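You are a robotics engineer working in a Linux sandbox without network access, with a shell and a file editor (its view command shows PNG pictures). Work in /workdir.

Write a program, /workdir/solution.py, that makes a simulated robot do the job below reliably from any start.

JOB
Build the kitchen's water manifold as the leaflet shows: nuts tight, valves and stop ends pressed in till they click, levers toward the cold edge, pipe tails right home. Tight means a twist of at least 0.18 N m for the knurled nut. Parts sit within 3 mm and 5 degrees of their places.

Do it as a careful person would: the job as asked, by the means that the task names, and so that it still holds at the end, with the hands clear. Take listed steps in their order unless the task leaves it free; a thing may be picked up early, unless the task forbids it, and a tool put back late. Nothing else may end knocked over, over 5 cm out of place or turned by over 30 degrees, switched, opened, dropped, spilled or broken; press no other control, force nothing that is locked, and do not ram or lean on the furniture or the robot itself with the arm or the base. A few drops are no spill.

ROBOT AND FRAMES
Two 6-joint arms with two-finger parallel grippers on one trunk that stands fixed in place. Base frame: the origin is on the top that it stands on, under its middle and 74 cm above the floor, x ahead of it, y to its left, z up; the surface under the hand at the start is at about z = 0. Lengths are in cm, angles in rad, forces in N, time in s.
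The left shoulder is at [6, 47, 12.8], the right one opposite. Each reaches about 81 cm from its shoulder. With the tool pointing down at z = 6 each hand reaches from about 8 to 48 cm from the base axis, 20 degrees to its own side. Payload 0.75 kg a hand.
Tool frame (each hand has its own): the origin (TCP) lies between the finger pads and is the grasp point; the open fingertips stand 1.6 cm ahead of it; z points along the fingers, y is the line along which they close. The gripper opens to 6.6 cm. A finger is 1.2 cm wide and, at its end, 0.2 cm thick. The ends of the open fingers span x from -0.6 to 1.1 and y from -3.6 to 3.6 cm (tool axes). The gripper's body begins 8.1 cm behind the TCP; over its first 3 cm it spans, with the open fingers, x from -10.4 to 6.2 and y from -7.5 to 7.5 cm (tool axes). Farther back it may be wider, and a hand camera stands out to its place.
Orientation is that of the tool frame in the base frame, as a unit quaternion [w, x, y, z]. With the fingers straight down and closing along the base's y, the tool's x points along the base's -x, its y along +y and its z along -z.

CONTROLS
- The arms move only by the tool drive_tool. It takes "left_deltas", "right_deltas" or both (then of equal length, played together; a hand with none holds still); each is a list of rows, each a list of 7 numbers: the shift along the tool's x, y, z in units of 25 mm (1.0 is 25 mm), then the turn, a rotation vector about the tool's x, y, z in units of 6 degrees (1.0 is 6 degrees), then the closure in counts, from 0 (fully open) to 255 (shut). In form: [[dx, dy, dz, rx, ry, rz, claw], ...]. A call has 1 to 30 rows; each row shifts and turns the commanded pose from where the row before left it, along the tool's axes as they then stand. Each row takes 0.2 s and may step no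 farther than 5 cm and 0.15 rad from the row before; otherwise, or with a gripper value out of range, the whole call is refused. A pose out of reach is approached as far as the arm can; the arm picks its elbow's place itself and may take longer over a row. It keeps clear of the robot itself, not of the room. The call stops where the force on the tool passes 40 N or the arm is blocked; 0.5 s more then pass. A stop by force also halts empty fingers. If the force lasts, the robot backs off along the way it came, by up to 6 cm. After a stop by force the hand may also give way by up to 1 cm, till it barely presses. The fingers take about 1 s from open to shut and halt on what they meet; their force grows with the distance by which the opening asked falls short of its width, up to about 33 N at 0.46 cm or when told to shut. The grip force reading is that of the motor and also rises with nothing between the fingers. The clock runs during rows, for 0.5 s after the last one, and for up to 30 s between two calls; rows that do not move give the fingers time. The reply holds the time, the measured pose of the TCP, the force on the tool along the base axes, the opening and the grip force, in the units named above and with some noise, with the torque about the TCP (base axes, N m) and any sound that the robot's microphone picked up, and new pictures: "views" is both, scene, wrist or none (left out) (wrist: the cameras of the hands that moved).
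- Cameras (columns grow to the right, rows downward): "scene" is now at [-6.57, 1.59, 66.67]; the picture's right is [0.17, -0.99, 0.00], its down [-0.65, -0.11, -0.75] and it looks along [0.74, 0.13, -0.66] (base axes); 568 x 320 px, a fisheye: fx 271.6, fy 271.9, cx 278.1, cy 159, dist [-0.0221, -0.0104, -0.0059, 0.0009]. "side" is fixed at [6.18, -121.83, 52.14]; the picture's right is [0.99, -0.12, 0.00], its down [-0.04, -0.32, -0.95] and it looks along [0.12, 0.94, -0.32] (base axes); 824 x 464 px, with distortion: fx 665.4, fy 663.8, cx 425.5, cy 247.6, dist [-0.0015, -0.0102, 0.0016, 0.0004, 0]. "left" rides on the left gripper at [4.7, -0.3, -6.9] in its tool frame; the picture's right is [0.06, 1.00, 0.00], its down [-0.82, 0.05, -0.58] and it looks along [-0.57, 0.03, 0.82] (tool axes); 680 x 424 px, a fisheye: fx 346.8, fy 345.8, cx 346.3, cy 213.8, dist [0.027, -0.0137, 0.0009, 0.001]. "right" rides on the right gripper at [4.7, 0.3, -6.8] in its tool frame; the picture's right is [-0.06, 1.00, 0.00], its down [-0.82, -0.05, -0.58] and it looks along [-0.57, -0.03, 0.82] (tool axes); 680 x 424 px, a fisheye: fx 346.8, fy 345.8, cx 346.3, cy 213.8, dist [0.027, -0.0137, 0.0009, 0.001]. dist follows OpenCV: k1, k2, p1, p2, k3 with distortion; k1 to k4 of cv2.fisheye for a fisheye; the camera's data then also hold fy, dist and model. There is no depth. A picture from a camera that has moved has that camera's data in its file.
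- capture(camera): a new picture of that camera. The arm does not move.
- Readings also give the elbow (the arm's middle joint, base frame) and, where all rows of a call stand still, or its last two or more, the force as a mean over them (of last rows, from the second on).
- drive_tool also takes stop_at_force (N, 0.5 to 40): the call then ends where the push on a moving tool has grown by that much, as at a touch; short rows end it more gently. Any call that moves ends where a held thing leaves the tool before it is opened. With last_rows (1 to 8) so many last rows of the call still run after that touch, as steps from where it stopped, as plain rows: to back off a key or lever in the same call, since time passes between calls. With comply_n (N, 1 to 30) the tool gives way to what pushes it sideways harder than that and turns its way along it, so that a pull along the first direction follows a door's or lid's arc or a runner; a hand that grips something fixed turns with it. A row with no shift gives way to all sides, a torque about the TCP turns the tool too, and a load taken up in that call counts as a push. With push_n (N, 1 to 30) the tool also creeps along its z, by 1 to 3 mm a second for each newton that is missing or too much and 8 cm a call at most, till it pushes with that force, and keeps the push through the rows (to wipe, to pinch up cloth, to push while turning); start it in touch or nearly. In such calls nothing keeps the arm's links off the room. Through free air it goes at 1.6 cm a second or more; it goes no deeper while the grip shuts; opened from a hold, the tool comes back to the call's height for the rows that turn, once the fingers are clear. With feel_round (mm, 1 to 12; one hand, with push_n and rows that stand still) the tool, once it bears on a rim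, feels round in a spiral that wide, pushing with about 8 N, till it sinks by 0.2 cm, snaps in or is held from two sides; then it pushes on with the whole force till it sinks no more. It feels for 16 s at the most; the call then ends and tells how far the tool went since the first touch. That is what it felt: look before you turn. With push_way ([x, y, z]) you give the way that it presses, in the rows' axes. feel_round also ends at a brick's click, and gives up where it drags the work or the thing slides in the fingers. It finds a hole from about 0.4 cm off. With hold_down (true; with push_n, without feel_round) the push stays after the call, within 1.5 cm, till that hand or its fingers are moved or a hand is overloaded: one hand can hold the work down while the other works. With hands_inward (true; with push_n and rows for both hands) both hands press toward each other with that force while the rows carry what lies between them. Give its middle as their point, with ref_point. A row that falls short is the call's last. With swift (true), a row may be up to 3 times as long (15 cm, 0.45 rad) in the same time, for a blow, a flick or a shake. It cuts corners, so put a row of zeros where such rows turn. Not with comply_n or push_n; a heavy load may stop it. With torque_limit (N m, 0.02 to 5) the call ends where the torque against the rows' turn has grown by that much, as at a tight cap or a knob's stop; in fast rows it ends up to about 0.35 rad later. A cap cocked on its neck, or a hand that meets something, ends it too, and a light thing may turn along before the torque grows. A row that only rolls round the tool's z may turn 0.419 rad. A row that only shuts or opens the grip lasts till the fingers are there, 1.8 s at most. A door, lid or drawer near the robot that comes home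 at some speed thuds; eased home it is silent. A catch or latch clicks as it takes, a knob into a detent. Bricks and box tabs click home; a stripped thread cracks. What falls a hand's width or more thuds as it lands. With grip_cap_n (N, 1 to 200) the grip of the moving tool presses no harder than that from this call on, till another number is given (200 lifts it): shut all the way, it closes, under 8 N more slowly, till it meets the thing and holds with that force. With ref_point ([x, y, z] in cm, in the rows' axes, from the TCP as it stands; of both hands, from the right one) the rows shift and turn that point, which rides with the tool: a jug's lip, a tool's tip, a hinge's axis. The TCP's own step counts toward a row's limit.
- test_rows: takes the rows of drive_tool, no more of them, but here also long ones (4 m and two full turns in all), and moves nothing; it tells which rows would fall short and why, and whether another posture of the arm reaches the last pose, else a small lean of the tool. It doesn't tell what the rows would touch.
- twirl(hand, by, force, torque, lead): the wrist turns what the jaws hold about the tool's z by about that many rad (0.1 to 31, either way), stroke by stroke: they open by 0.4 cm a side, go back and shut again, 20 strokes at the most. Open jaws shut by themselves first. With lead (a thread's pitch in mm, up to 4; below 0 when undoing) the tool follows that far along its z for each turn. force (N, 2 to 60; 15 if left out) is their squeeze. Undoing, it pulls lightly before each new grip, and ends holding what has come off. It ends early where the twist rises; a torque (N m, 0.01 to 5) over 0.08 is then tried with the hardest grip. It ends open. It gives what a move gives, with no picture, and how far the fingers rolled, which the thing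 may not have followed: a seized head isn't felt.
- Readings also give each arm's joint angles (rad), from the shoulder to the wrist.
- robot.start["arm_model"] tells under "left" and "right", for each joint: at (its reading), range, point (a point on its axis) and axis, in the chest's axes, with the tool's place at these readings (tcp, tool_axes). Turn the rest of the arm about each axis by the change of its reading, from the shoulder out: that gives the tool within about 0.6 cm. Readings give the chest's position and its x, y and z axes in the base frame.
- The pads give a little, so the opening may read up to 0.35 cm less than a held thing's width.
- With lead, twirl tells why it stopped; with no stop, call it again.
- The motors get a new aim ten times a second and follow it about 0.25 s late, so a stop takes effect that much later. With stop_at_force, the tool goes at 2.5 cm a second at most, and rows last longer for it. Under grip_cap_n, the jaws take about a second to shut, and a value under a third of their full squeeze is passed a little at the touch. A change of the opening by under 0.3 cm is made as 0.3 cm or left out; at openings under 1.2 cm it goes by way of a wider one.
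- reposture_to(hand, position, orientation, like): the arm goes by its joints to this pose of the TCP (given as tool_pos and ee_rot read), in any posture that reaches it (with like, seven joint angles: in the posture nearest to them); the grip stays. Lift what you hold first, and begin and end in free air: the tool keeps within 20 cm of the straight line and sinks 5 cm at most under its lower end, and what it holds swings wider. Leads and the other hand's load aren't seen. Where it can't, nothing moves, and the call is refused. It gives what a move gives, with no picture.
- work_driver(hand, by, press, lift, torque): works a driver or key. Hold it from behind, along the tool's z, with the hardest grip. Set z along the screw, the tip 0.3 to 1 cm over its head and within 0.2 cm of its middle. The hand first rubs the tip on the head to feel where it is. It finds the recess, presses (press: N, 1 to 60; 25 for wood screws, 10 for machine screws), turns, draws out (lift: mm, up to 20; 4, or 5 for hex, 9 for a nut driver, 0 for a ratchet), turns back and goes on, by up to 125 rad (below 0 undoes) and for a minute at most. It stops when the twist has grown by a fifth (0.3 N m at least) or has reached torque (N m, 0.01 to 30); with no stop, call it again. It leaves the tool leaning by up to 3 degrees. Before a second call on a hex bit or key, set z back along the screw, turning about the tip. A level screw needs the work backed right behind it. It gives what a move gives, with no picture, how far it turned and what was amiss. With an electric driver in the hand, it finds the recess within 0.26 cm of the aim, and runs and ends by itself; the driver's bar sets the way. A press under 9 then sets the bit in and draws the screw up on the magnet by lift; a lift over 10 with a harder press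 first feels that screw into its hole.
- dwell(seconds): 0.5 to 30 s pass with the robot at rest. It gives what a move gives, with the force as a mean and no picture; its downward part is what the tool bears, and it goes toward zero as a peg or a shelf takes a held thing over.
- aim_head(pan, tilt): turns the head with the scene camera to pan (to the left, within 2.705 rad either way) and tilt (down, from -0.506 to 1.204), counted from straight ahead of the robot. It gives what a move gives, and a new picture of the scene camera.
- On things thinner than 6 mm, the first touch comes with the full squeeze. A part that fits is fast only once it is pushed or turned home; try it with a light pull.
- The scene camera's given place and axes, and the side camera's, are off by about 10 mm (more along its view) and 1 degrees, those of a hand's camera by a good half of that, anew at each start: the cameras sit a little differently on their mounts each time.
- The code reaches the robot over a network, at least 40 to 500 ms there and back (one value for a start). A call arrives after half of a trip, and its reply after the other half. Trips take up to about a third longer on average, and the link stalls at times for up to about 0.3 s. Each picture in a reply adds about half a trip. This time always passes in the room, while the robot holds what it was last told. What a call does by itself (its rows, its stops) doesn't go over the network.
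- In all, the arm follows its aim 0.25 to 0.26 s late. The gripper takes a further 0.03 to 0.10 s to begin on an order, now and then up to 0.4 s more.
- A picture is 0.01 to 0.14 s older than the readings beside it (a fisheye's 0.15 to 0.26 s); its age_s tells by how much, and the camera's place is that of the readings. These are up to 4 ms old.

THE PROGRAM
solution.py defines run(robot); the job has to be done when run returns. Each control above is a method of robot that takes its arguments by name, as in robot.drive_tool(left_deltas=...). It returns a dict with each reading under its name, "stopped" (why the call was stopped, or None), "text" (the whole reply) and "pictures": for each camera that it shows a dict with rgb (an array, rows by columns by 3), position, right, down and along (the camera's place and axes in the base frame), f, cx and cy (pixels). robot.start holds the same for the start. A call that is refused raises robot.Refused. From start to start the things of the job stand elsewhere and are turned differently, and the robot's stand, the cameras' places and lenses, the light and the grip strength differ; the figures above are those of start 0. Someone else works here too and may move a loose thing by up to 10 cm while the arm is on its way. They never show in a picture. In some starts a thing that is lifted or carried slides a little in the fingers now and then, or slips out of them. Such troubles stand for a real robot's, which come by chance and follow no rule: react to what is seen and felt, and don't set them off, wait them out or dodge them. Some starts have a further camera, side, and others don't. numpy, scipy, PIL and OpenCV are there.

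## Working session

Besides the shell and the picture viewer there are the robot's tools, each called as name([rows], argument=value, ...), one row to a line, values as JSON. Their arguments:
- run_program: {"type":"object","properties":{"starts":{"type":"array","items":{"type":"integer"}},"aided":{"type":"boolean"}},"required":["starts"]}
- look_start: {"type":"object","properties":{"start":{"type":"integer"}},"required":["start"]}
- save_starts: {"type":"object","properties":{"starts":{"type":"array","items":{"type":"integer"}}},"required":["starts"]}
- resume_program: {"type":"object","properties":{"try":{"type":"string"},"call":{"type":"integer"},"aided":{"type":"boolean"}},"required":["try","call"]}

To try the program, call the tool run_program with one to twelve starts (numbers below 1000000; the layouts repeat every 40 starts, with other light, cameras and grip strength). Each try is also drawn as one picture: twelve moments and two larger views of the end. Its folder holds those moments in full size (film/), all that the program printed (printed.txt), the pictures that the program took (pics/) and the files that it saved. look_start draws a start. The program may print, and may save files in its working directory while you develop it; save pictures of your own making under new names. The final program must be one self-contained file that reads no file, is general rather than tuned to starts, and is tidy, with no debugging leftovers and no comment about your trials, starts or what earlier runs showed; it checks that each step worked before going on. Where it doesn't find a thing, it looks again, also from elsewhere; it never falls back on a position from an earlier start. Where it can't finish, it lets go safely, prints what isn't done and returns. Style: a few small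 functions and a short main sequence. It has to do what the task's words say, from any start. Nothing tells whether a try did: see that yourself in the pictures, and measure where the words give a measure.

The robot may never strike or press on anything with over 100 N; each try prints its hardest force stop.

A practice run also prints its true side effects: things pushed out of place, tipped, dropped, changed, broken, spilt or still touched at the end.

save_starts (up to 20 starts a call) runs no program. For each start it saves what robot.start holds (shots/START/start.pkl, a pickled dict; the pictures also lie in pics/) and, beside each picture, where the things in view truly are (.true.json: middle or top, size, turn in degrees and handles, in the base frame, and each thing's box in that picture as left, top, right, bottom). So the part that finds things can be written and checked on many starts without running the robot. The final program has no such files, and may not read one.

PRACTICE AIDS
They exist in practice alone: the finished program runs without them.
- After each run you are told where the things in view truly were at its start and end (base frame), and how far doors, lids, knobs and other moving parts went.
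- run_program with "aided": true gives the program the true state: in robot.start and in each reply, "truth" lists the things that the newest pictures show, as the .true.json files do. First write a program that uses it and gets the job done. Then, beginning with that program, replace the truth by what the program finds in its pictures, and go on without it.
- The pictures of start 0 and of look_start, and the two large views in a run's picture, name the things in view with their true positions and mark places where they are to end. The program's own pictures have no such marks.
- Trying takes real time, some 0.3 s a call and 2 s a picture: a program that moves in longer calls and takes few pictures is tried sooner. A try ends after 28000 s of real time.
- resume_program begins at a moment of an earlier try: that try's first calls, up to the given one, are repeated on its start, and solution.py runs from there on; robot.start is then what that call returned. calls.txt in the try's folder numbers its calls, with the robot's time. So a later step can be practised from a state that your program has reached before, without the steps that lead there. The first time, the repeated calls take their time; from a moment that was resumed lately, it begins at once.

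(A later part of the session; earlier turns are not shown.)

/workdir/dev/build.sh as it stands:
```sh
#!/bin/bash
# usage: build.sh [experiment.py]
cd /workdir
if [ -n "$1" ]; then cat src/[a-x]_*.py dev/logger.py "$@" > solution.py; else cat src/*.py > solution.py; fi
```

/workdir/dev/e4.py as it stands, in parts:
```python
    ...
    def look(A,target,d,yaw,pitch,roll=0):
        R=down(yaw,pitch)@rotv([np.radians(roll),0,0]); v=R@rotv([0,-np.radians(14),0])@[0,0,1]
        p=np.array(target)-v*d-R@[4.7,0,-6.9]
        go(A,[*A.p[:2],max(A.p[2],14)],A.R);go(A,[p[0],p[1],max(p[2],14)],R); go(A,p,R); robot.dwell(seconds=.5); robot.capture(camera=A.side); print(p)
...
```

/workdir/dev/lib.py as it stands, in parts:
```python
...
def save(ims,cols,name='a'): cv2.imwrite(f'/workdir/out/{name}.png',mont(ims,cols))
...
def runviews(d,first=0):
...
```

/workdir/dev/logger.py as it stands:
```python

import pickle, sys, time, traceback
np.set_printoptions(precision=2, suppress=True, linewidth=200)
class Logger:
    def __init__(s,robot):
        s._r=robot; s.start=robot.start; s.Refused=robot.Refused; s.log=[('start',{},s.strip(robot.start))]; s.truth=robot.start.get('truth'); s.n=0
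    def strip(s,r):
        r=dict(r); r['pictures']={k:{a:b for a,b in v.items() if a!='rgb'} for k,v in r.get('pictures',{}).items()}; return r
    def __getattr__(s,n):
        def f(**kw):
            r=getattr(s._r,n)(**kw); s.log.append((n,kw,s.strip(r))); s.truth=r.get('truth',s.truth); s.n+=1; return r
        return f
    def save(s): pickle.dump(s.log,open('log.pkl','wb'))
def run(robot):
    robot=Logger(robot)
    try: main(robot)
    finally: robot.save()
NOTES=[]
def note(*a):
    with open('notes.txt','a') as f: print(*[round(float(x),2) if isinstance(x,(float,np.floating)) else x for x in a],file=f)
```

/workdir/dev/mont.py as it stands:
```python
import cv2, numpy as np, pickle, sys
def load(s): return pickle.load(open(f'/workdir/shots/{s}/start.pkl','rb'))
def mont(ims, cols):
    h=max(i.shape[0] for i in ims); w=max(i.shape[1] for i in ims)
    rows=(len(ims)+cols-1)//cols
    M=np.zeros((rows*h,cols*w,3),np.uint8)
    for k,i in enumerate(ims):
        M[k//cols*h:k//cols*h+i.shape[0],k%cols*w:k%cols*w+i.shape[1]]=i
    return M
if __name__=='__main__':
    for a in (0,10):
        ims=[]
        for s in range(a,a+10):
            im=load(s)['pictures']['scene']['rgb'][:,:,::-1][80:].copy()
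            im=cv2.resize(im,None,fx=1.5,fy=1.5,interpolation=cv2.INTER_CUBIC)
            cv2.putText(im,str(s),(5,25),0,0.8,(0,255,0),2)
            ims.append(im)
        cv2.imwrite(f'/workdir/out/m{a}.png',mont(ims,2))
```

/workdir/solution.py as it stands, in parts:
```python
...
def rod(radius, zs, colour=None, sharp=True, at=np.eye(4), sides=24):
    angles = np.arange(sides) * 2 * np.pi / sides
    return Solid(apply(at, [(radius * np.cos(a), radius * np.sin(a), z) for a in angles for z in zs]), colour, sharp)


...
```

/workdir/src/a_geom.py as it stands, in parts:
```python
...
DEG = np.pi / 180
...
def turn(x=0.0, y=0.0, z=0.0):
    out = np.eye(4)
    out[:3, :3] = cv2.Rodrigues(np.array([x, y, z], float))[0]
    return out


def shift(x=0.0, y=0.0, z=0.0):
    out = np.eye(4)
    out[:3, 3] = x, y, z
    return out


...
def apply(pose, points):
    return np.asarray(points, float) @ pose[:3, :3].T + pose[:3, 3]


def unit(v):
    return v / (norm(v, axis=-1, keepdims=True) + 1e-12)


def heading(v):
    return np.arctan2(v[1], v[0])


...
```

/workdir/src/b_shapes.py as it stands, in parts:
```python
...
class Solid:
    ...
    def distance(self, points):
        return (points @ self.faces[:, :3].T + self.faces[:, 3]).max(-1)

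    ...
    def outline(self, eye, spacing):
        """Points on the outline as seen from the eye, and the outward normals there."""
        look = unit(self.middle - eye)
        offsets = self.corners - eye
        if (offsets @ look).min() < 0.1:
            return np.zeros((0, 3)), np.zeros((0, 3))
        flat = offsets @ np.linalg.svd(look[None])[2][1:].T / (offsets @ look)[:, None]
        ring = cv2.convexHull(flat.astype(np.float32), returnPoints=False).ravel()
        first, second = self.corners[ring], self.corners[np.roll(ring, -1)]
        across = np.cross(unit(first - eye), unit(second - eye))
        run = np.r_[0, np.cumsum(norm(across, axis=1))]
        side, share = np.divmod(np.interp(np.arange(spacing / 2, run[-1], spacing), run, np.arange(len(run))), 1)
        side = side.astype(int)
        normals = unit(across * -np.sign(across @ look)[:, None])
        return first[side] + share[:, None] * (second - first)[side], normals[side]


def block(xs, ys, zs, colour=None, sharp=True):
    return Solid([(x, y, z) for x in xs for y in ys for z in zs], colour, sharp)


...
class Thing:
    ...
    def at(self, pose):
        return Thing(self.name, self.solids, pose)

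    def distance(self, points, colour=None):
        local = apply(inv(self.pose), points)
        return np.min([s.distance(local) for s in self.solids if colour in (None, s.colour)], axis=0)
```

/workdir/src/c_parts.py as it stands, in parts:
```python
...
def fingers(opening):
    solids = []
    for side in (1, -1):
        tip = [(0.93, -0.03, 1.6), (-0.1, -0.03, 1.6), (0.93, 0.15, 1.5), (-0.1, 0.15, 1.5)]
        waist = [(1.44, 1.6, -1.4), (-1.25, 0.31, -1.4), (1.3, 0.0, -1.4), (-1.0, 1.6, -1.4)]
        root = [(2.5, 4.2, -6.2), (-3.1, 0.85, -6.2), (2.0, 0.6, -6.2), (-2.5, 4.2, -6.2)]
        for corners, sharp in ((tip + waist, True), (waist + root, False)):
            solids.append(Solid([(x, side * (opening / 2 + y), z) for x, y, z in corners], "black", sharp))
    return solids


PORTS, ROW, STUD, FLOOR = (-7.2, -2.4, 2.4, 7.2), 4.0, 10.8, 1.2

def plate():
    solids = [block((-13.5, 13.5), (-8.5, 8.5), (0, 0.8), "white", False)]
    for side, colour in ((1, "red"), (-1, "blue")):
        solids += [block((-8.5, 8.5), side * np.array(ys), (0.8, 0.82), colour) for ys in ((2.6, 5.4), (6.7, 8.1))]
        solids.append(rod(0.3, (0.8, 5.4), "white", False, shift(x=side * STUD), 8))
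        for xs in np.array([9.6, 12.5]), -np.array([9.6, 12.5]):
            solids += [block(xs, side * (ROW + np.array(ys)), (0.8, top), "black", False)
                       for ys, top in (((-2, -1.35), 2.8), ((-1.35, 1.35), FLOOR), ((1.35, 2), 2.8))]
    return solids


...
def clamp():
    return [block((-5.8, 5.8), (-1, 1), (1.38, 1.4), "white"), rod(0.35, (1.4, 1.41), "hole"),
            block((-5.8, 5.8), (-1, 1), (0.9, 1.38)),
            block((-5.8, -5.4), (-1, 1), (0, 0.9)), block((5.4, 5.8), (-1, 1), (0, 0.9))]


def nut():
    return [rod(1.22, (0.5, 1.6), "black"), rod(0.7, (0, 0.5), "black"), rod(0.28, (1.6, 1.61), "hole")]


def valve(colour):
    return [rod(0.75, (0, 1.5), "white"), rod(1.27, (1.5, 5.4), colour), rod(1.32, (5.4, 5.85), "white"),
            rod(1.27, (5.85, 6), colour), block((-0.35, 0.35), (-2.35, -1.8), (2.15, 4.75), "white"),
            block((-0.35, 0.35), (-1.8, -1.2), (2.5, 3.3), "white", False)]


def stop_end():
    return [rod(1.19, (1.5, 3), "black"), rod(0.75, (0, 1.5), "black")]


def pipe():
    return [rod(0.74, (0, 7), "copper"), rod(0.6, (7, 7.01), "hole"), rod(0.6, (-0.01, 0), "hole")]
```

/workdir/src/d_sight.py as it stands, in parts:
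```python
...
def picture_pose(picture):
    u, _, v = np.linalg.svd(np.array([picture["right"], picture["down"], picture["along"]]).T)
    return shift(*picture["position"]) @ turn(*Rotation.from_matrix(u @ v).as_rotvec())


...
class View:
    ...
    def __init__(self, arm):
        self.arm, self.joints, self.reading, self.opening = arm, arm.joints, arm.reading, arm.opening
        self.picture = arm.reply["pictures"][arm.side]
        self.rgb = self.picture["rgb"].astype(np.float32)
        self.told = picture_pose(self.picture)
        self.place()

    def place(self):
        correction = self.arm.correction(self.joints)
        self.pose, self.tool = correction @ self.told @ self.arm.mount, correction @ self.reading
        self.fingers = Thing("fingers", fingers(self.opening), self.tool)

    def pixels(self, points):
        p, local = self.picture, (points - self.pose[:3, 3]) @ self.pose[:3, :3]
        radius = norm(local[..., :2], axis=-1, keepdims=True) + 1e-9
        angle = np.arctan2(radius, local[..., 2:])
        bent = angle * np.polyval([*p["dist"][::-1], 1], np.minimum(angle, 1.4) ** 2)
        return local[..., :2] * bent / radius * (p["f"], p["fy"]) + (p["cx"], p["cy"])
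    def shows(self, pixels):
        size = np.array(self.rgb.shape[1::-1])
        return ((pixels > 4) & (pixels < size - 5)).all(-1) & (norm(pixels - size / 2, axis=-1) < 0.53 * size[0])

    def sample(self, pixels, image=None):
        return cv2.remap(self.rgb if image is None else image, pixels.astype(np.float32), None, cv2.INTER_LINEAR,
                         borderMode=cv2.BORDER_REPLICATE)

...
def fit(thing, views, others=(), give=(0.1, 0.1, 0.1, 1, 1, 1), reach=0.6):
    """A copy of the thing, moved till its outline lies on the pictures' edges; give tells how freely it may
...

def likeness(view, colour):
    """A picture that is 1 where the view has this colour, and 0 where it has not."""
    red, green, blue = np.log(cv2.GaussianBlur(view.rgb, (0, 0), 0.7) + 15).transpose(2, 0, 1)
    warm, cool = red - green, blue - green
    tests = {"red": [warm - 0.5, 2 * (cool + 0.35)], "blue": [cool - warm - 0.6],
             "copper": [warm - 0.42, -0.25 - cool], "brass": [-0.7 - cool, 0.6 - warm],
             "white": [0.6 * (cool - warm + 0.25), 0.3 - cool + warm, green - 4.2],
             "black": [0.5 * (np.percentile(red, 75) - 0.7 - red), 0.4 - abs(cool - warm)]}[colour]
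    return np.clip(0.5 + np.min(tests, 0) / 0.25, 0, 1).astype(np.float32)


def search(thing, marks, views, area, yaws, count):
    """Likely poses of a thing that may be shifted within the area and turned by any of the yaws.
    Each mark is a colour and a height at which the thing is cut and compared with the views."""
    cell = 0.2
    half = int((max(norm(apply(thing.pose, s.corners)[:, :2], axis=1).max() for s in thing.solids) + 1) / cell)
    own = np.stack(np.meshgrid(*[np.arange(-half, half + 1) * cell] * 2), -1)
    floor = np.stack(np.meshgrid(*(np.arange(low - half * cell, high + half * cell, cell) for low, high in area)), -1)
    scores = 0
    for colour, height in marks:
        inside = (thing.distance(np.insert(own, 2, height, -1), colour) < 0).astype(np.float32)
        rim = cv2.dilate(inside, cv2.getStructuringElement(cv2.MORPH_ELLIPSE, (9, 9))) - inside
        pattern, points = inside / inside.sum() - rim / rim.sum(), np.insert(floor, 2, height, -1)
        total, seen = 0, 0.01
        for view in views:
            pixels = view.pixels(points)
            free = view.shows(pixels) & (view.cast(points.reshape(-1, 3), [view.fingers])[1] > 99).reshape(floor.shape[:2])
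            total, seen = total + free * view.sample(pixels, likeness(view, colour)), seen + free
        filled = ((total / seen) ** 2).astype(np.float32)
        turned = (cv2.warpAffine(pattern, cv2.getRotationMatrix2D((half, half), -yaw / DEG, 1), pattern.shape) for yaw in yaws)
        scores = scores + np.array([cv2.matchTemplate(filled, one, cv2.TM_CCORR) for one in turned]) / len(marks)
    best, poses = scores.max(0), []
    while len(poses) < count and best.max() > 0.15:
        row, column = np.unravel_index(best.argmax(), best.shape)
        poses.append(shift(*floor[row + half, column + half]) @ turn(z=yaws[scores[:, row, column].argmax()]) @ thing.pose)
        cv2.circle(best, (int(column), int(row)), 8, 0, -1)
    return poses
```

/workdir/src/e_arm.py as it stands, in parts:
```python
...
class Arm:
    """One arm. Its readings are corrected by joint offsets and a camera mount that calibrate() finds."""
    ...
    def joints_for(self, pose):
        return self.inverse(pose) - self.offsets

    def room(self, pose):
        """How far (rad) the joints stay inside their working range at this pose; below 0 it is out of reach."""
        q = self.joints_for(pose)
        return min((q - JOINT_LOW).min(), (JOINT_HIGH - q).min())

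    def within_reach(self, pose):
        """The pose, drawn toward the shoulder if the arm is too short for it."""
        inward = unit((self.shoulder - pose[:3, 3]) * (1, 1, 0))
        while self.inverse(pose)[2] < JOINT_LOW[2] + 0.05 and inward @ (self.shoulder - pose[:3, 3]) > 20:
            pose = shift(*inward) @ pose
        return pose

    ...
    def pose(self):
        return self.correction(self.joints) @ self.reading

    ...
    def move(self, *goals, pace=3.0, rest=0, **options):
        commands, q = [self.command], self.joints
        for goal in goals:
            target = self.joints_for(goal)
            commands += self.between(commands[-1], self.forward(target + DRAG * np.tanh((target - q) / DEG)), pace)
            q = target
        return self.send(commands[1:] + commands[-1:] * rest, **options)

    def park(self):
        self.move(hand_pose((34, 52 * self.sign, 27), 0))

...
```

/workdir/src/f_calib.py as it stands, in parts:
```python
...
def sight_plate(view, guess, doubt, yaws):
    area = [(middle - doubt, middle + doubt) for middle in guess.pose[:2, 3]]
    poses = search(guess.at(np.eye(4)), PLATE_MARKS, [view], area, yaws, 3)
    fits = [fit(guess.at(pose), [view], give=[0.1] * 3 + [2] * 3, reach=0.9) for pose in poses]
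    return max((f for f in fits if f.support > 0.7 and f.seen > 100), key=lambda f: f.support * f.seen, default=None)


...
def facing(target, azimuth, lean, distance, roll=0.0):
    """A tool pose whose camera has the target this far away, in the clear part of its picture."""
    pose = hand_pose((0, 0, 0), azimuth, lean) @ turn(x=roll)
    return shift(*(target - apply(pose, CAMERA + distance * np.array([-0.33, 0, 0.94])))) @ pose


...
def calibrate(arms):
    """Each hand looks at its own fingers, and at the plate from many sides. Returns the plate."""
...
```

View /workdir/out/a.png

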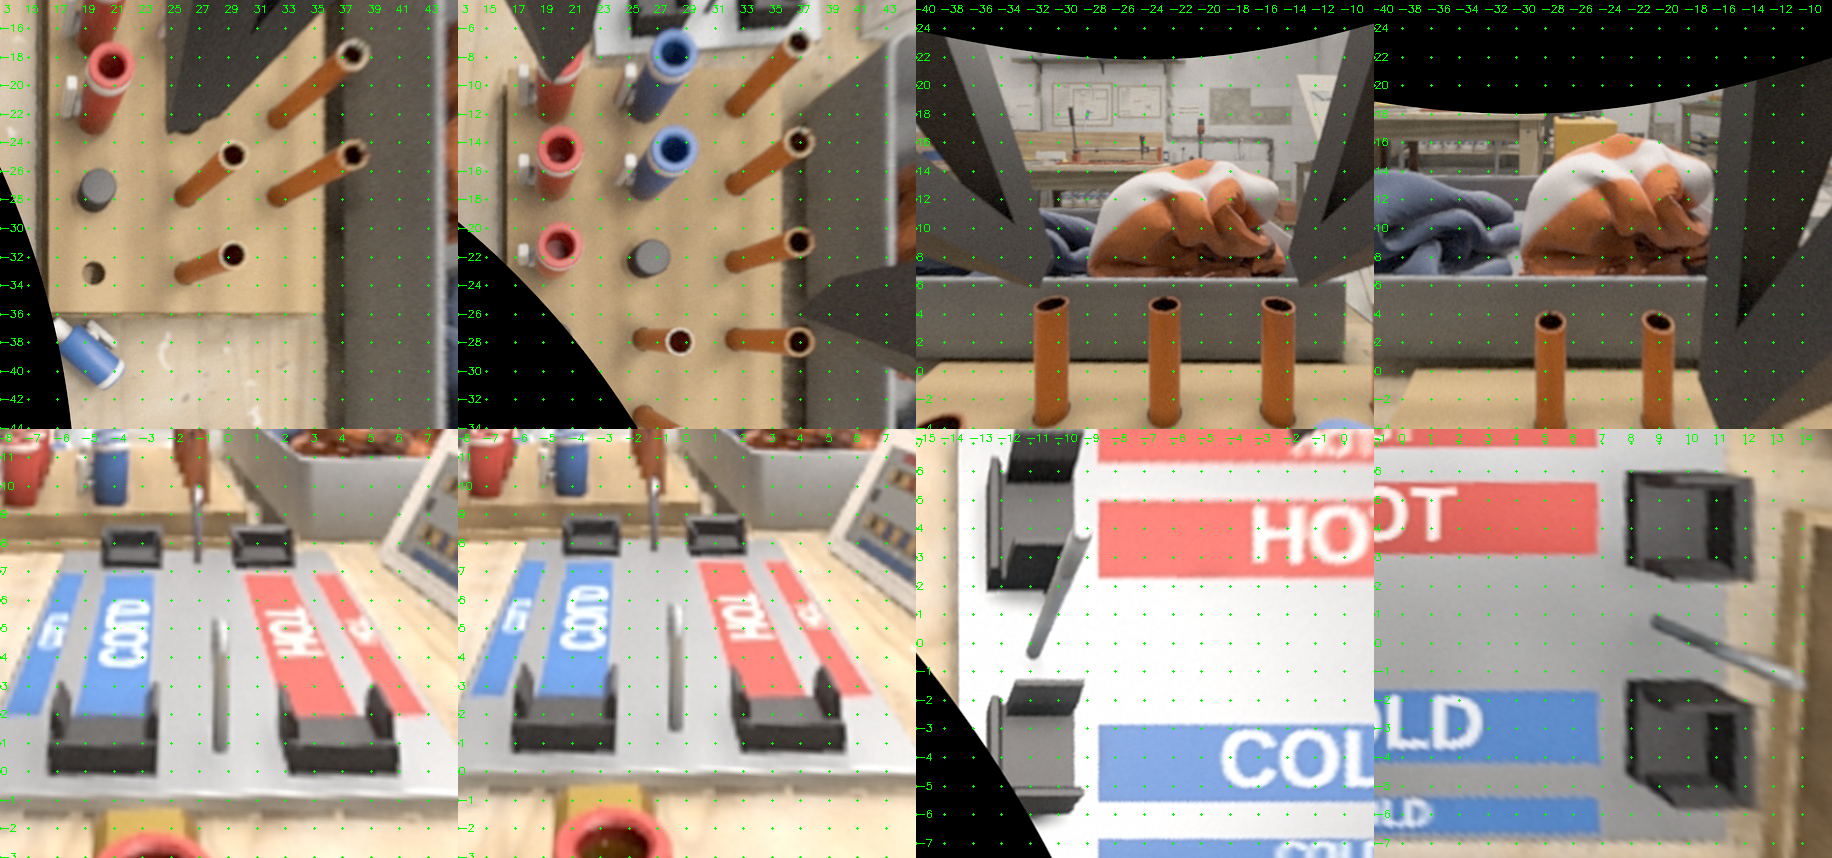

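```bash
cd /workdir; python3 - <<'E'
s=open('src/c_parts.py').read()
s=s.replace('''    return solids


def manifold''','''        solids += [block(xs, side * (ROW + np.array([-2, 2])), (0.8, top), "black", False)
                   for xs, top in (((-12.5, -12.1), 1.7), ((12.1, 12.5), 2.8))]
    return solids


def manifold''').replace("np.array([9.6, 12.5]), -np.array([9.6, 12.5])","(9.6, 12.1), (-12.1, -9.6)")
s+='''HOLES, RACK_TOP = [(6.4 * i, 5.4 * k) for i in range(-1, 2) for k in range(-2, 3)], 2.5


def rack():
    return ([block((-9.6, 9.6), (-13.5, 13.5), (0, RACK_TOP))]
            + [rod(0.85, (RACK_TOP, RACK_TOP + 0.02), "hole", True, shift(*hole), 16) for hole in HOLES])


'''
open('src/c_parts.py','w').write(s)
E
cat > dev/e8.py <<'E'
STOPS={'left':[(32,54,-90),(32,40,-90),(32,27,-80),(40,38,0),(29,34,-20),(24,12,-55)],'right':[(27,-48,85),(27,-35,90),(27,-22,80),(29,-40,10),(25,-24,35),(24,-6,60)]}
def main(robot):
    L=Arm(robot,'left'); R=Arm(robot,'right')
    P=calibrate([L,R]); print(P.pose[:3,3],heading(P.pose[:,0])/DEG,robot.n)
    pickle.dump({a.side:(a.offsets,a.mount) for a in (L,R)}|{'plate':P.pose,'n':robot.n},open('cal.pkl','wb'))
    for a in (L,R):
        for x,y,az in STOPS[a.side]:
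            G=a.within_reach(facing(np.array([x,y,0.]),az*DEG,.1,34))
            if a.room(G)<0: print('skip',x,y,az,a.joints_for(G)); continue
            a.move(G,rest=2,views='wrist')
        a.park()
E
dev/build.sh dev/e8.py
```

```text
(no output)
```

run_program(starts=[8,29,33,5], aided=true)

```text
start 8: the program ran to its end; ended at 191 s after 42 calls; force stops 0; side effects: none; picture: runs/011_start8/film.png
truly, at the start (base frame, cm): manifold wall plate middle [27.0, 8.0, 2.7], turned -90.0 degrees; hot manifold middle [27.5, 40.1, 3.4], turned -90.0 degrees; cold manifold middle [20.7, 40.1, 3.4], turned -90.0 degrees; pipe tail middle [26.5, -27.9, 4.3], turned 180.0 degrees; pipe tail middle [26.5, -33.3, 4.3], turned 180.0 degrees; pipe tail middle [32.9, -11.7, 4.3], turned 180.0 degrees; pipe tail middle [32.9, -17.1, 4.3], turned 180.0 degrees; pipe tail middle [32.9, -22.5, 4.3], turned 180.0 degrees; pipe tail middle [32.9, -27.9, 4.3], turned 180.0 degrees; bridge clamp middle [33.2, 44.5, 1.5], turned -75.0 degrees; bridge clamp middle [42.1, 54.9, 0.7], turned 127.0 degrees; red stem valve middle [15.1, -3.0, 1.1], turned -176.0 degrees; red stem valve middle [19.5, -17.1, 4.2], turned -90.0 degrees; red stem valve middle [19.5, -22.5, 4.2], turned -90.0 degrees; stop end middle [20.1, -27.9, 2.7], turned 180.0 degrees; blue stem valve middle [18.8, -38.0, 1.3], turned 90.0 degrees
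truly, at the end (base frame, cm): manifold wall plate middle [27.0, 8.0, 2.7], turned -90.0 degrees; hot manifold middle [27.5, 40.1, 3.4], turned -90.0 degrees; cold manifold middle [20.7, 40.1, 3.4], turned -90.0 degrees; pipe tail middle [26.5, -27.9, 4.3], turned 180.0 degrees; pipe tail middle [26.5, -33.3, 4.3], turned 180.0 degrees; pipe tail middle [32.9, -11.7, 4.3], turned 180.0 degrees; pipe tail middle [32.9, -17.1, 4.3], turned 180.0 degrees; pipe tail middle [32.9, -22.5, 4.3], turned 180.0 degrees; pipe tail middle [32.9, -27.9, 4.3], turned 180.0 degrees; bridge clamp middle [33.2, 44.5, 1.5], turned -75.0 degrees; bridge clamp middle [42.1, 54.9, 0.7], turned 127.0 degrees; red stem valve middle [15.1, -3.0, 1.1], turned -176.0 degrees; red stem valve middle [19.5, -17.1, 4.2], turned -90.0 degrees; red stem valve middle [19.5, -22.5, 4.2], turned -90.0 degrees; stop end middle [20.1, -27.9, 2.7], turned 180.0 degrees; blue stem valve middle [18.8, -38.0, 1.3], turned 90.0 degrees
[26.24  8.11  0.  ] -89.24221508376216 28

start 29: the program ran to its end; ended at 171 s after 42 calls; force stops 0; side effects: none; picture: runs/011_start29/film.png
truly, at the start (base frame, cm): manifold wall plate middle [33.0, -1.8, 2.7], turned -80.0 degrees; hot manifold middle [32.3, 31.8, 3.4], turned -91.0 degrees; cold manifold middle [23.0, 42.4, 3.2], turned -69.0 degrees; pipe tail middle [31.5, -37.9, 4.3], turned -180.0 degrees; pipe tail middle [31.5, -43.3, 4.3], turned -180.0 degrees; pipe tail middle [37.9, -21.7, 4.3], turned -180.0 degrees; pipe tail middle [37.9, -27.1, 4.3], turned -180.0 degrees; pipe tail middle [37.9, -32.5, 4.3], turned -180.0 degrees; pipe tail middle [37.9, -37.9, 4.3], turned -180.0 degrees; bridge clamp middle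 [38.3, 41.4, 1.1], turned 100.0 degrees; bridge clamp middle [50.1, 41.4, 0.7], turned -82.0 degrees; red stem valve middle [24.5, -21.7, 4.2], turned -90.0 degrees; red stem valve middle [24.5, -27.1, 4.2], turned -90.0 degrees; red stem valve middle [24.5, -32.5, 4.2], turned -90.0 degrees; stop end middle [25.1, -37.9, 2.7], turned -180.0 degrees; blue stem valve middle [27.5, -51.2, 1.1], turned -67.0 degrees
truly, at the end (base frame, cm): manifold wall plate middle [33.0, -1.8, 2.7], turned -80.0 degrees; hot manifold middle [32.3, 31.8, 3.4], turned -91.0 degrees; cold manifold middle [23.0, 42.4, 3.2], turned -69.0 degrees; pipe tail middle [31.5, -37.9, 4.3], turned -180.0 degrees; pipe tail middle [31.5, -43.3, 4.3], turned -180.0 degrees; pipe tail middle [37.9, -21.7, 4.3], turned -180.0 degrees; pipe tail middle [37.9, -27.1, 4.3], turned -180.0 degrees; pipe tail middle [37.9, -32.5, 4.3], turned -180.0 degrees; pipe tail middle [37.9, -37.9, 4.3], turned -180.0 degrees; bridge clamp middle [38.3, 41.4, 1.1], turned 100.0 degrees; bridge clamp middle [50.1, 41.4, 0.7], turned -82.0 degrees; red stem valve middle [24.5, -21.7, 4.2], turned -90.0 degrees; red stem valve middle [24.5, -27.1, 4.2], turned -90.0 degrees; red stem valve middle [24.5, -32.5, 4.2], turned -90.0 degrees; stop end middle [25.1, -37.9, 2.7], turned -180.0 degrees; blue stem valve middle [27.5, -51.2, 1.1], turned -67.0 degrees
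[33.41 -1.62  0.  ] -79.7335347765837 28

start 33: the program ran to its end; ended at 179 s after 42 calls; force stops 0; side effects: none; picture: runs/011_start33/film.png
truly, at the start (base frame, cm): manifold wall plate middle [26.3, 10.6, 2.7], turned -10.0 degrees; hot manifold middle [30.3, 46.5, 3.4], turned -88.0 degrees; cold manifold middle [22.8, 40.7, 3.4], turned -93.0 degrees; pipe tail middle [31.5, -27.9, 4.3], turned 180.0 degrees; pipe tail middle [31.5, -33.3, 4.3], turned 180.0 degrees; pipe tail middle [37.9, -11.7, 4.3], turned 180.0 degrees; pipe tail middle [37.9, -17.1, 4.3], turned 180.0 degrees; pipe tail middle [37.9, -22.5, 4.3], turned 180.0 degrees; pipe tail middle [37.9, -27.9, 4.3], turned 180.0 degrees; bridge clamp middle [37.6, 30.0, 1.1], turned -91.0 degrees; bridge clamp middle [43.7, 44.3, 1.5], turned 64.0 degrees; red stem valve middle [24.5, -11.7, 4.2], turned -90.0 degrees; red stem valve middle [24.5, -17.1, 4.2], turned -90.0 degrees; red stem valve middle [24.5, -22.5, 4.2], turned -90.0 degrees; stop end middle [25.1, -27.9, 2.7], turned 180.0 degrees; blue stem valve middle [28.2, -39.0, 1.1], turned 130.0 degrees
truly, at the end (base frame, cm): manifold wall plate middle [26.3, 10.6, 2.7], turned -10.0 degrees; hot manifold middle [30.3, 46.5, 3.4], turned -88.0 degrees; cold manifold middle [22.8, 40.7, 3.4], turned -93.0 degrees; pipe tail middle [31.5, -27.9, 4.3], turned 180.0 degrees; pipe tail middle [31.5, -33.3, 4.3], turned 180.0 degrees; pipe tail middle [37.9, -11.7, 4.3], turned 180.0 degrees; pipe tail middle [37.9, -17.1, 4.3], turned 180.0 degrees; pipe tail middle [37.9, -22.5, 4.3], turned 180.0 degrees; pipe tail middle [37.9, -27.9, 4.3], turned 180.0 degrees; bridge clamp middle [37.6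, 30.0, 1.1], turned -91.0 degrees; bridge clamp middle [43.7, 44.3, 1.5], turned 64.0 degrees; red stem valve middle [24.5, -11.7, 4.2], turned -90.0 degrees; red stem valve middle [24.5, -17.1, 4.2], turned -90.0 degrees; red stem valve middle [24.5, -22.5, 4.2], turned -90.0 degrees; stop end middle [25.1, -27.9, 2.7], turned 180.0 degrees; blue stem valve middle [28.2, -39.0, 1.1], turned 130.0 degrees
[26.22 10.81  0.  ] -9.151355312035475 28

start 5: the program ran to its end; ended at 194 s after 42 calls; force stops 0; side effects: none; picture: runs/011_start5/film.png
truly, at the start (base frame, cm): manifold wall plate middle [22.9, 4.5, 2.7], turned -19.0 degrees; hot manifold middle [32.2, 34.5, 3.4], turned 91.0 degrees; cold manifold middle [24.8, 40.7, 3.3], turned -82.0 degrees; pipe tail middle [31.5, -32.9, 4.3], turned 180.0 degrees; pipe tail middle [31.5, -38.3, 4.3], turned 180.0 degrees; pipe tail middle [37.9, -16.7, 4.3], turned 180.0 degrees; pipe tail middle [37.9, -22.1, 4.3], turned 180.0 degrees; pipe tail middle [37.9, -27.5, 4.3], turned 180.0 degrees; pipe tail middle [37.9, -32.9, 4.3], turned 180.0 degrees; bridge clamp middle [39.5, 41.1, 1.5], turned -90.0 degrees; bridge clamp middle [44.9, 41.1, 1.5], turned -90.0 degrees; red stem valve middle [24.5, -16.7, 4.2], turned -90.0 degrees; red stem valve middle [24.5, -22.1, 4.2], turned -90.0 degrees; red stem valve middle [24.5, -27.5, 4.2], turned -90.0 degrees; stop end middle [25.1, -32.9, 2.7], turned 180.0 degrees; blue stem valve middle [26.2, -44.2, 1.4], turned 79.0 degrees
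truly, at the end (base frame, cm): manifold wall plate middle [22.9, 4.5, 2.7], turned -19.0 degrees; hot manifold middle [32.2, 34.5, 3.4], turned 91.0 degrees; cold manifold middle [24.8, 40.7, 3.3], turned -82.0 degrees; pipe tail middle [31.5, -32.9, 4.3], turned 180.0 degrees; pipe tail middle [31.5, -38.3, 4.3], turned 180.0 degrees; pipe tail middle [37.9, -16.7, 4.3], turned 180.0 degrees; pipe tail middle [37.9, -22.1, 4.3], turned 180.0 degrees; pipe tail middle [37.9, -27.5, 4.3], turned 180.0 degrees; pipe tail middle [37.9, -32.9, 4.3], turned 180.0 degrees; bridge clamp middle [39.5, 41.1, 1.5], turned -90.0 degrees; bridge clamp middle [44.9, 41.1, 1.5], turned -90.0 degrees; red stem valve middle [24.5, -16.7, 4.2], turned -90.0 degrees; red stem valve middle [24.5, -22.1, 4.2], turned -90.0 degrees; red stem valve middle [24.5, -27.5, 4.2], turned -90.0 degrees; stop end middle [25.1, -32.9, 2.7], turned 180.0 degrees; blue stem valve middle [26.2, -44.2, 1.4], turned 79.0 degrees
[23.37  4.55  0.  ] -19.27599421812237 28
```

```bash
cd /workdir; for d in runs/011*; do wc -l $d/notes.txt; tail -1 $d/notes.txt; done
```

```text
24 runs/011_start29/notes.txt
cal right 0.98 424 0.52 5.5
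24 runs/011_start33/notes.txt
cal right 0.97 432 0.7 5.83
24 runs/011_start5/notes.txt
cal right 0.98 403 0.6 5.46
24 runs/011_start8/notes.txt
cal right 0.99 359 0.53 4.93
```

```bash
cd /workdir/dev; python3 -c "
from lib import *
ims=[]
for s,idx in ((33,(0,1,3,4,7)),(8,(0,1,3,5,6)),(29,(0,1,3,4,9)),(5,(0,2,3,6,10))):
    V,cal,log=runviews('011_start%d'%s,28); ims+=[cv2.resize(V[k].rgb[:300,90:590,::-1].astype(np.uint8),None,fx=.72,fy=.72,interpolation=cv2.INTER_AREA) for k in idx]
save(ims,5)
"
```

```text
(no output)
```

View /workdir/out/a.png

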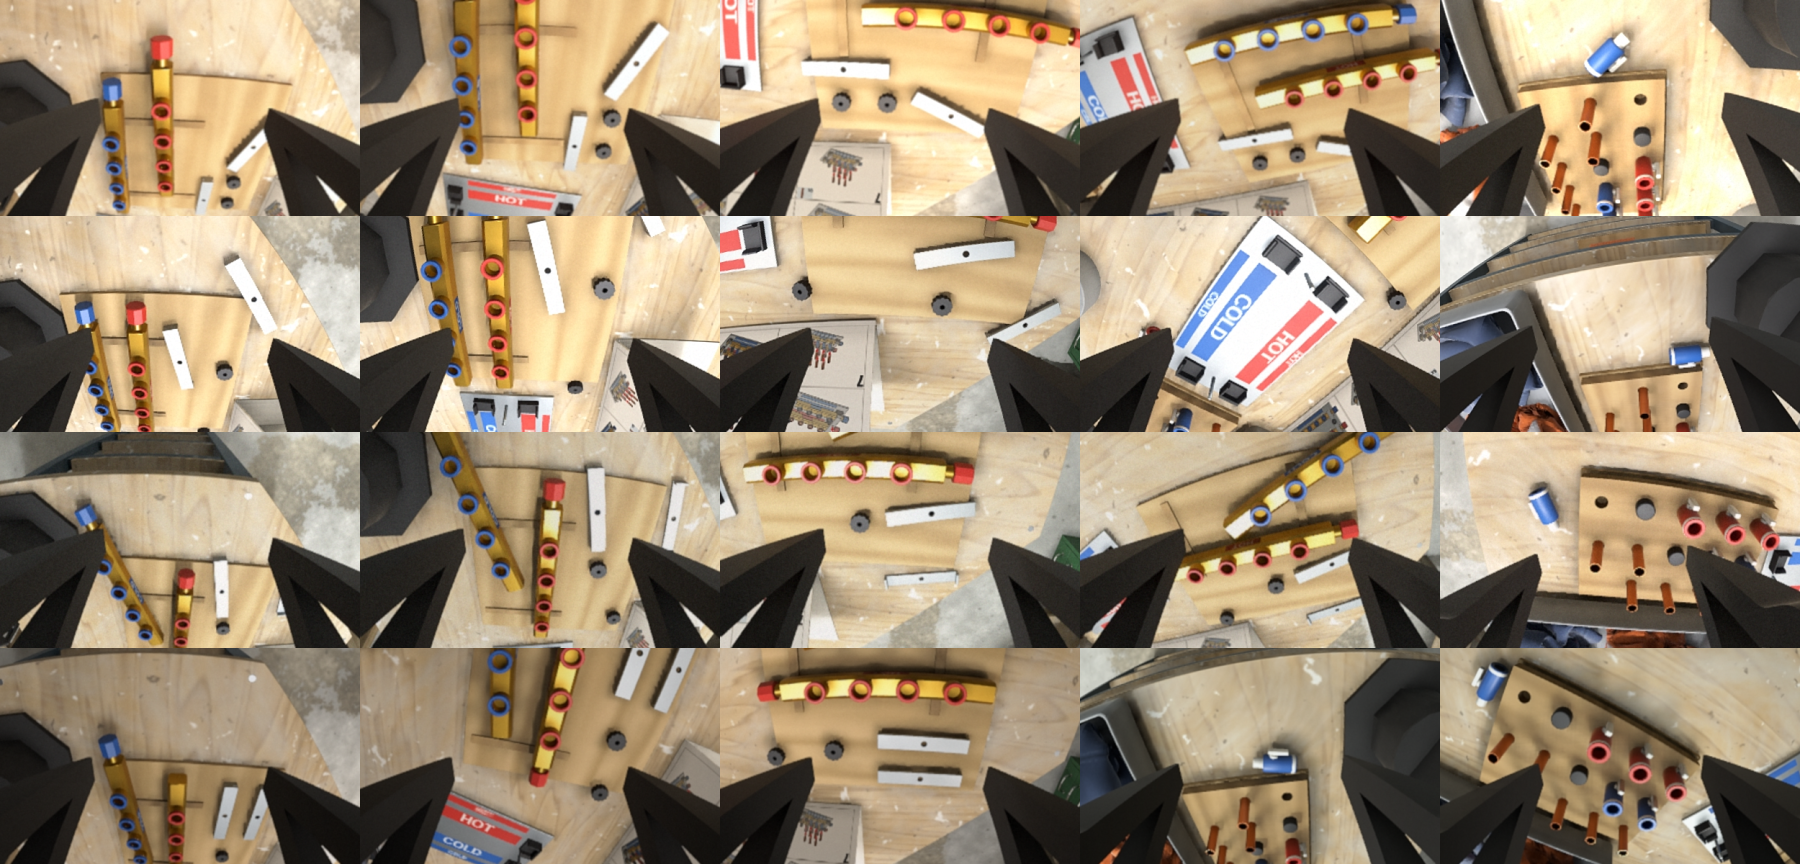

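```bash
cd /workdir; python3 - <<'E'
s=open('src/d_sight.py').read()
a=s.index("def likeness"); s=s[:a]+'''def likeness(view, colour):
    """A picture that is 1 where the view has this colour, and 0 where it has not."""
    if colour not in view.likenesses:
        red, green, blue = np.log(cv2.GaussianBlur(view.rgb, (0, 0), 0.7) + 15).transpose(2, 0, 1)
        warm, cool = red - green, blue - green
        around = cv2.medianBlur(np.uint8(np.clip(128 + 200 * (cool - warm), 0, 255)), 61) / 200 - 0.64
        bright = cv2.medianBlur(np.uint8(40 * red), 61) / 40
        tests = {"red": [warm - 0.5, 2 * (cool + 0.35)], "blue": [cool - warm - 0.6],
                 "copper": [warm - 0.42, -0.25 - cool], "brass": [-0.7 - cool, 0.6 - warm],
                 "white": [1.5 * (cool - warm - around - 0.1), 0.35 - abs(cool - warm), green - bright + 0.5],
                 "black": [bright - 0.45 - red, 0.4 - abs(cool - warm)],
                 "hole": [np.maximum(bright - 0.35 - green, warm - 0.42)]}[colour]
        view.likenesses[colour] = np.clip(0.5 + np.min(tests, 0) / 0.25, 0, 1).astype(np.float32)
    return view.likenesses[colour]


def filling(views, colour, points):
    """How well each point of a grid has the colour in the views that show it, steep views counting most."""
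    total, seen = 0, 0.01
    for view in views:
        pixels = view.pixels(points)
        weight = view.sample(pixels, view.clear) * unit(points - view.pose[:3, 3])[..., 2] ** 6
        total, seen = total + weight * view.sample(pixels, likeness(view, colour)), seen + weight
    return (total / seen).astype(np.float32)


def search(thing, marks, views, area, yaws, count):
    """Likely poses of a thing that may be shifted within the area and turned by any of the yaws.
    Each mark is a colour and a height at which the thing is cut and compared with the views."""
    cell = 0.25
    half = int((max(norm(apply(thing.pose, s.corners)[:, :2], axis=1).max() for s in thing.solids) + 1) / cell)
    own = np.stack(np.meshgrid(*[np.arange(-half, half + 1) * cell] * 2), -1)
    floor = np.stack(np.meshgrid(*(np.arange(low - half * cell, high + half * cell, cell) for low, high in area)), -1)
    scores = 0
    for colour, height in marks:
        inside = (thing.distance(np.insert(own, 2, height, -1), colour) < 0).astype(np.float32)
        rim = cv2.dilate(inside, cv2.getStructuringElement(cv2.MORPH_ELLIPSE, (9, 9))) - inside
        pattern, filled = inside / inside.sum() - rim / rim.sum(), filling(views, colour, np.insert(floor, 2, height, -1))
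        turned = (cv2.warpAffine(pattern, cv2.getRotationMatrix2D((half, half), -yaw / DEG, 1), pattern.shape) for yaw in yaws)
        scores = scores + np.array([cv2.matchTemplate(filled, one, cv2.TM_CCORR) for one in turned]) / len(marks)
    best, found = scores.max(0), []
    while len(found) < count and best.max() > 0.15:
        row, column = np.unravel_index(best.argmax(), best.shape)
        yaw = yaws[scores[:, row, column].argmax()]
        found.append((best.max(), shift(*floor[row + half, column + half]) @ turn(z=yaw) @ thing.pose))
        cv2.circle(best, (int(column), int(row)), 7, 0, -1)
    return found


'''
s=s.replace('''        self.told = picture_pose(self.picture)
''','''        self.told, self.likenesses = picture_pose(self.picture), {}
''').replace('''        self.fingers = Thing("fingers", fingers(self.opening), self.tool)
''','''        self.fingers = Thing("fingers", fingers(self.opening), self.tool)
        self.clear = self.shows(np.indices(self.rgb.shape[:2])[::-1].transpose(1, 2, 0)).astype(np.float32)
        for solid in self.fingers.solids:
            rim = self.pixels(apply(self.tool, solid.outline(apply(inv(self.tool), self.pose[:3, 3]), 0.02)[0]))
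            if len(rim):
                cv2.fillPoly(self.clear, [rim.astype(np.int32)], 0)
''')
open('src/d_sight.py','w').write(s)
s=open('src/b_shapes.py').read()
s=s.replace('''        if (offsets @ look).min() < 0.1:
            return np.zeros((0, 3)), np.zeros((0, 3))
        flat = offsets @ np.linalg.svd(look[None])[2][1:].T / (offsets @ look)[:, None]
''','''        if (offsets @ look).min() < 0.1:
            return np.zeros((0, 3)), np.zeros((0, 3))
        flat = offsets @ np.linalg.svd(look[None])[2][1:].T / (offsets @ look)[:, None]
''')
open('src/b_shapes.py','w').write(s)
s=open('src/f_calib.py').read().replace("for pose in poses]","for _, pose in poses]"); open('src/f_calib.py','w').write(s)
E
cat > dev/t4.py <<'E'
from lib import *
import time
def lying(r,L,roll=0): return shift(z=r)@turn(y=np.pi/2)@turn(z=roll)@shift(z=-L/2)
FLIP=turn(x=np.pi)
def Y(n,span=360): return np.arange(0,span,n)*DEG
K=[('hot',manifold('red'),shift(z=1.0),[('red',5.1),('brass',2.5)],Y(3),1),('cold',manifold('blue'),shift(z=1.0),[('blue',5.1),('brass',2.5)],Y(3),1),
 ('clamp',clamp(),shift(z=.4),[('white',1.79)],Y(5,180),2),('nut',nut(),shift(z=.4),[('black',1.5)],[0],2),
 ('red',valve('red'),shift(z=1.2),[('red',6.3),('white',5.7)],Y(10),3),('blue',valve('blue'),shift(z=1.2),[('blue',6.3),('white',5.7)],Y(10),2),
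 ('red ly',valve('red'),lying(1.3,6),[('red',1.3),('white',1.3)],Y(10),1),('red ly2',valve('red'),lying(1.3,6,np.pi),[('red',1.3),('white',1.3)],Y(10),1),
 ('blue ly',valve('blue'),lying(1.3,6),[('blue',1.3),('white',1.3)],Y(10),1),('blue ly2',valve('blue'),lying(1.3,6,np.pi),[('blue',1.3),('white',1.3)],Y(10),1),
 ('stop',stop_end(),shift(z=1.2),[('black',3.6)],[0],2),('pipe',pipe(),shift(z=.8),[('copper',5)],[0],6),('rack',rack(),np.eye(4),[('hole',2.51)],np.arange(-10,11,2)*DEG,1)]
for run in sys.argv[1:]:
    V,cal,log=runviews(run,28); print(run)
    print('  clear',[round(float(v.clear.mean()),2) for v in V[:2]])
    for name,S,rest,marks,yaws,n in K:
        t=time.time(); T=Thing(name,S,rest); out=[]
        for sc,P in search(T,marks,V,((10,56),(-58,64)),yaws,n+1):
            vs=sorted(V,key=lambda v:-v.sample(v.pixels(P[None,None,:3,3]),v.clear)[0,0]*unit(P[:3,3]-v.pose[:3,3])[2]**6)[:3]
            f=fit(T.at(P),vs,give=(.05,.05,.2,1,1,.6) if 'ly' not in name else (.1,.1,.3,1,1,1),reach=.7); out.append('%.2f/%.2f(%.0f,%.0f,%.1f y%.0f)'%(sc,f.support,*f.pose[:3,3],heading(f.pose[:,0])/DEG))
        print(' ',name,'%.0fs'%(time.time()-t),*out[:n],'|',*out[n:])
E
cd dev; python3 t4.py 011_start8 011_start33 011_start29
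```

```text
011_start8
  clear [0.68, 0.68]
  hot 2s 0.43/0.81(26,39,1.1 y-89) | 0.36/0.64(26,43,1.1 y91)
  cold 2s 0.31/0.73(20,39,1.1 y-89) | 0.26/0.53(20,43,1.1 y-89)
  clamp 1s 0.78/0.98(32,45,0.7 y106) 0.64/0.96(41,55,-0.3 y128) | 0.60/0.73(32,46,0.7 y106)
  nut 1s 0.78/0.85(38,25,-0.0 y-1) 0.73/0.90(39,43,0.6 y1) | 0.51/0.75(20,-28,2.2 y-1)
  red 1s 0.61/0.89(20,-22,1.1 y-88) 0.55/0.86(20,-17,1.1 y-87) 0.51/0.38(15,-5,1.0 y3) | 0.47/0.27(20,-18,1.0 y-117)
  blue 1s 0.56/0.78(26,-17,1.1 y-90) 0.46/0.78(26,-11,1.2 y-89) | 0.44/0.19(19,-39,1.5 y125)
  red ly 1s 0.45/0.47(15,1,1.5 y95) | 0.41/0.31(30,11,0.3 y24)
  red ly2 1s 0.52/0.81(15,-6,1.2 y-167) | 0.41/0.36(30,17,0.4 y174)
  blue ly 1s 0.63/0.59(23,-39,1.5 y23) | 0.35/0.29(22,5,1.3 y-157)
  blue ly2 1s 0.67/0.83(16,-39,1.3 y88) | 0.34/0.33(22,5,1.3 y113)
  stop 0s 0.59/0.90(20,-28,0.9 y0) 0.51/0.44(37,26,0.4 y0) | 0.48/0.81(26,-22,0.9 y-1)
  pipe 1s 0.62/0.71(33,-22,0.6 y-2) 0.61/0.69(33,-17,0.7 y-5) 0.60/0.73(33,-11,0.7 y-2) 0.58/0.66(33,-28,0.7 y-1) 0.56/0.63(26,-28,0.6 y0) 0.51/0.68(26,-33,0.7 y-0) | 0.38/0.24(19,-19,1.2 y1)
  rack 1s 0.45/0.41(26,-22,-0.2 y1) | 0.36/0.40(26,-17,0.0 y1)
011_start33
  clear [0.65, 0.65]
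  hot 2s 0.40/0.81(30,45,1.0 y-87) | 0.35/0.61(30,50,1.1 y92)
  cold 2s 0.26/0.76(22,39,1.1 y-93) | 0.22/0.57(23,44,1.1 y-93)
  clamp 1s 0.80/0.97(43,45,0.6 y65) 0.76/0.97(37,31,0.3 y90) | 0.61/0.68(44,47,0.6 y66)
  nut 1s 0.82/0.92(42,30,0.7 y3) 0.81/0.93(42,36,0.7 y-1) | 0.62/0.39(15,7,0.4 y2)
  red 1s 0.61/0.83(25,-12,1.1 y-89) 0.61/0.71(26,-22,0.9 y-86) 0.58/0.80(26,-17,1.2 y-88) | 0.45/0.12(19,17,1.7 y177)
  blue 1s 0.57/0.73(32,-17,1.1 y-86) 0.51/0.72(32,-12,1.1 y-92) | 0.40/0.29(24,-19,0.6 y-180)
  red ly 1s 0.40/0.26(24,15,0.4 y49) | 0.37/0.38(25,15,0.3 y67)
  red ly2 1s 0.41/0.31(17,16,1.0 y86) | 0.33/0.34(18,16,1.0 y83)
  blue ly 1s 0.54/0.50(32,-37,1.4 y-24) | 0.38/0.32(23,8,0.7 y72)
  blue ly2 1s 0.60/0.75(27,-41,1.1 y134) | 0.38/0.26(23,8,1.9 y-179)
  stop 0s 0.61/0.64(42,30,-0.2 y2) 0.61/0.44(42,36,0.7 y3) | 0.59/0.31(15,9,1.1 y-1)
  pipe 1s 0.62/0.66(32,-28,0.7 y2) 0.57/0.67(38,-28,0.7 y2) 0.55/0.70(38,-17,0.7 y6) 0.54/0.65(38,-22,0.6 y2) 0.51/0.68(38,-11,0.7 y-10) 0.47/0.60(32,-33,0.5 y6) | 0.40/0.23(25,-23,0.6 y0)
  rack 1s 0.42/0.42(32,-22,-0.2 y1) | 0.34/0.45(32,-28,-0.1 y1)
011_start29
  clear [0.65, 0.65]
  hot 2s 0.30/0.80(33,30,1.1 y-91) | 0.23/0.58(33,26,1.1 y89)
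  cold 2s 0.33/0.77(24,41,1.0 y-69) | 0.28/0.64(22,45,0.7 y111)
  clamp 1s 0.75/0.97(39,42,0.2 y100) 0.67/0.87(51,41,-1.2 y98) | 0.60/0.68(39,43,0.1 y101)
  nut 1s 0.73/0.93(40,33,0.7 y0) 0.64/0.28(17,61,0.4 y-0) | 0.53/0.83(45,22,0.7 y1)
  red 1s 0.67/0.86(26,-27,1.0 y-90) 0.66/0.83(26,-32,1.0 y-90) 0.57/0.85(26,-21,1.1 y-89) | 0.44/0.22(24,-23,1.1 y-158)
  blue 1s 0.57/0.75(32,-27,1.1 y-87) 0.52/0.69(32,-21,1.1 y-89) | 0.43/0.05(24,63,1.2 y180)
  red ly 1s 0.40/0.31(37,2,0.8 y-20) | 0.37/0.35(39,-10,1.1 y88)
  red ly2 1s 0.40/0.38(36,8,0.8 y-160) | 0.38/0.43(37,-3,1.5 y-41)
  blue ly 1s 0.52/0.51(31,-49,1.2 y138) | 0.33/0.24(30,-5,1.4 y-176)
  blue ly2 1s 0.59/0.64(30,-49,1.2 y-64) | 0.34/0.30(30,-5,1.0 y121)
  stop 0s 0.59/0.34(17,62,1.2 y-1) 0.56/0.51(40,33,0.5 y0) | 0.54/0.87(26,-38,1.0 y-4)
  pipe 1s 0.66/0.65(32,-38,0.7 y-6) 0.66/0.60(38,-38,0.7 y-4) 0.63/0.58(38,-32,0.6 y1) 0.56/0.70(38,-27,0.7 y5) 0.56/0.71(38,-22,0.7 y-10) 0.55/0.28(33,23,1.3 y1) | 0.53/0.62(32,-43,0.9 y6)
  rack 1s 0.42/0.48(32,-32,-0.1 y0) | 0.35/0.40(32,-38,-0.1 y0)
```

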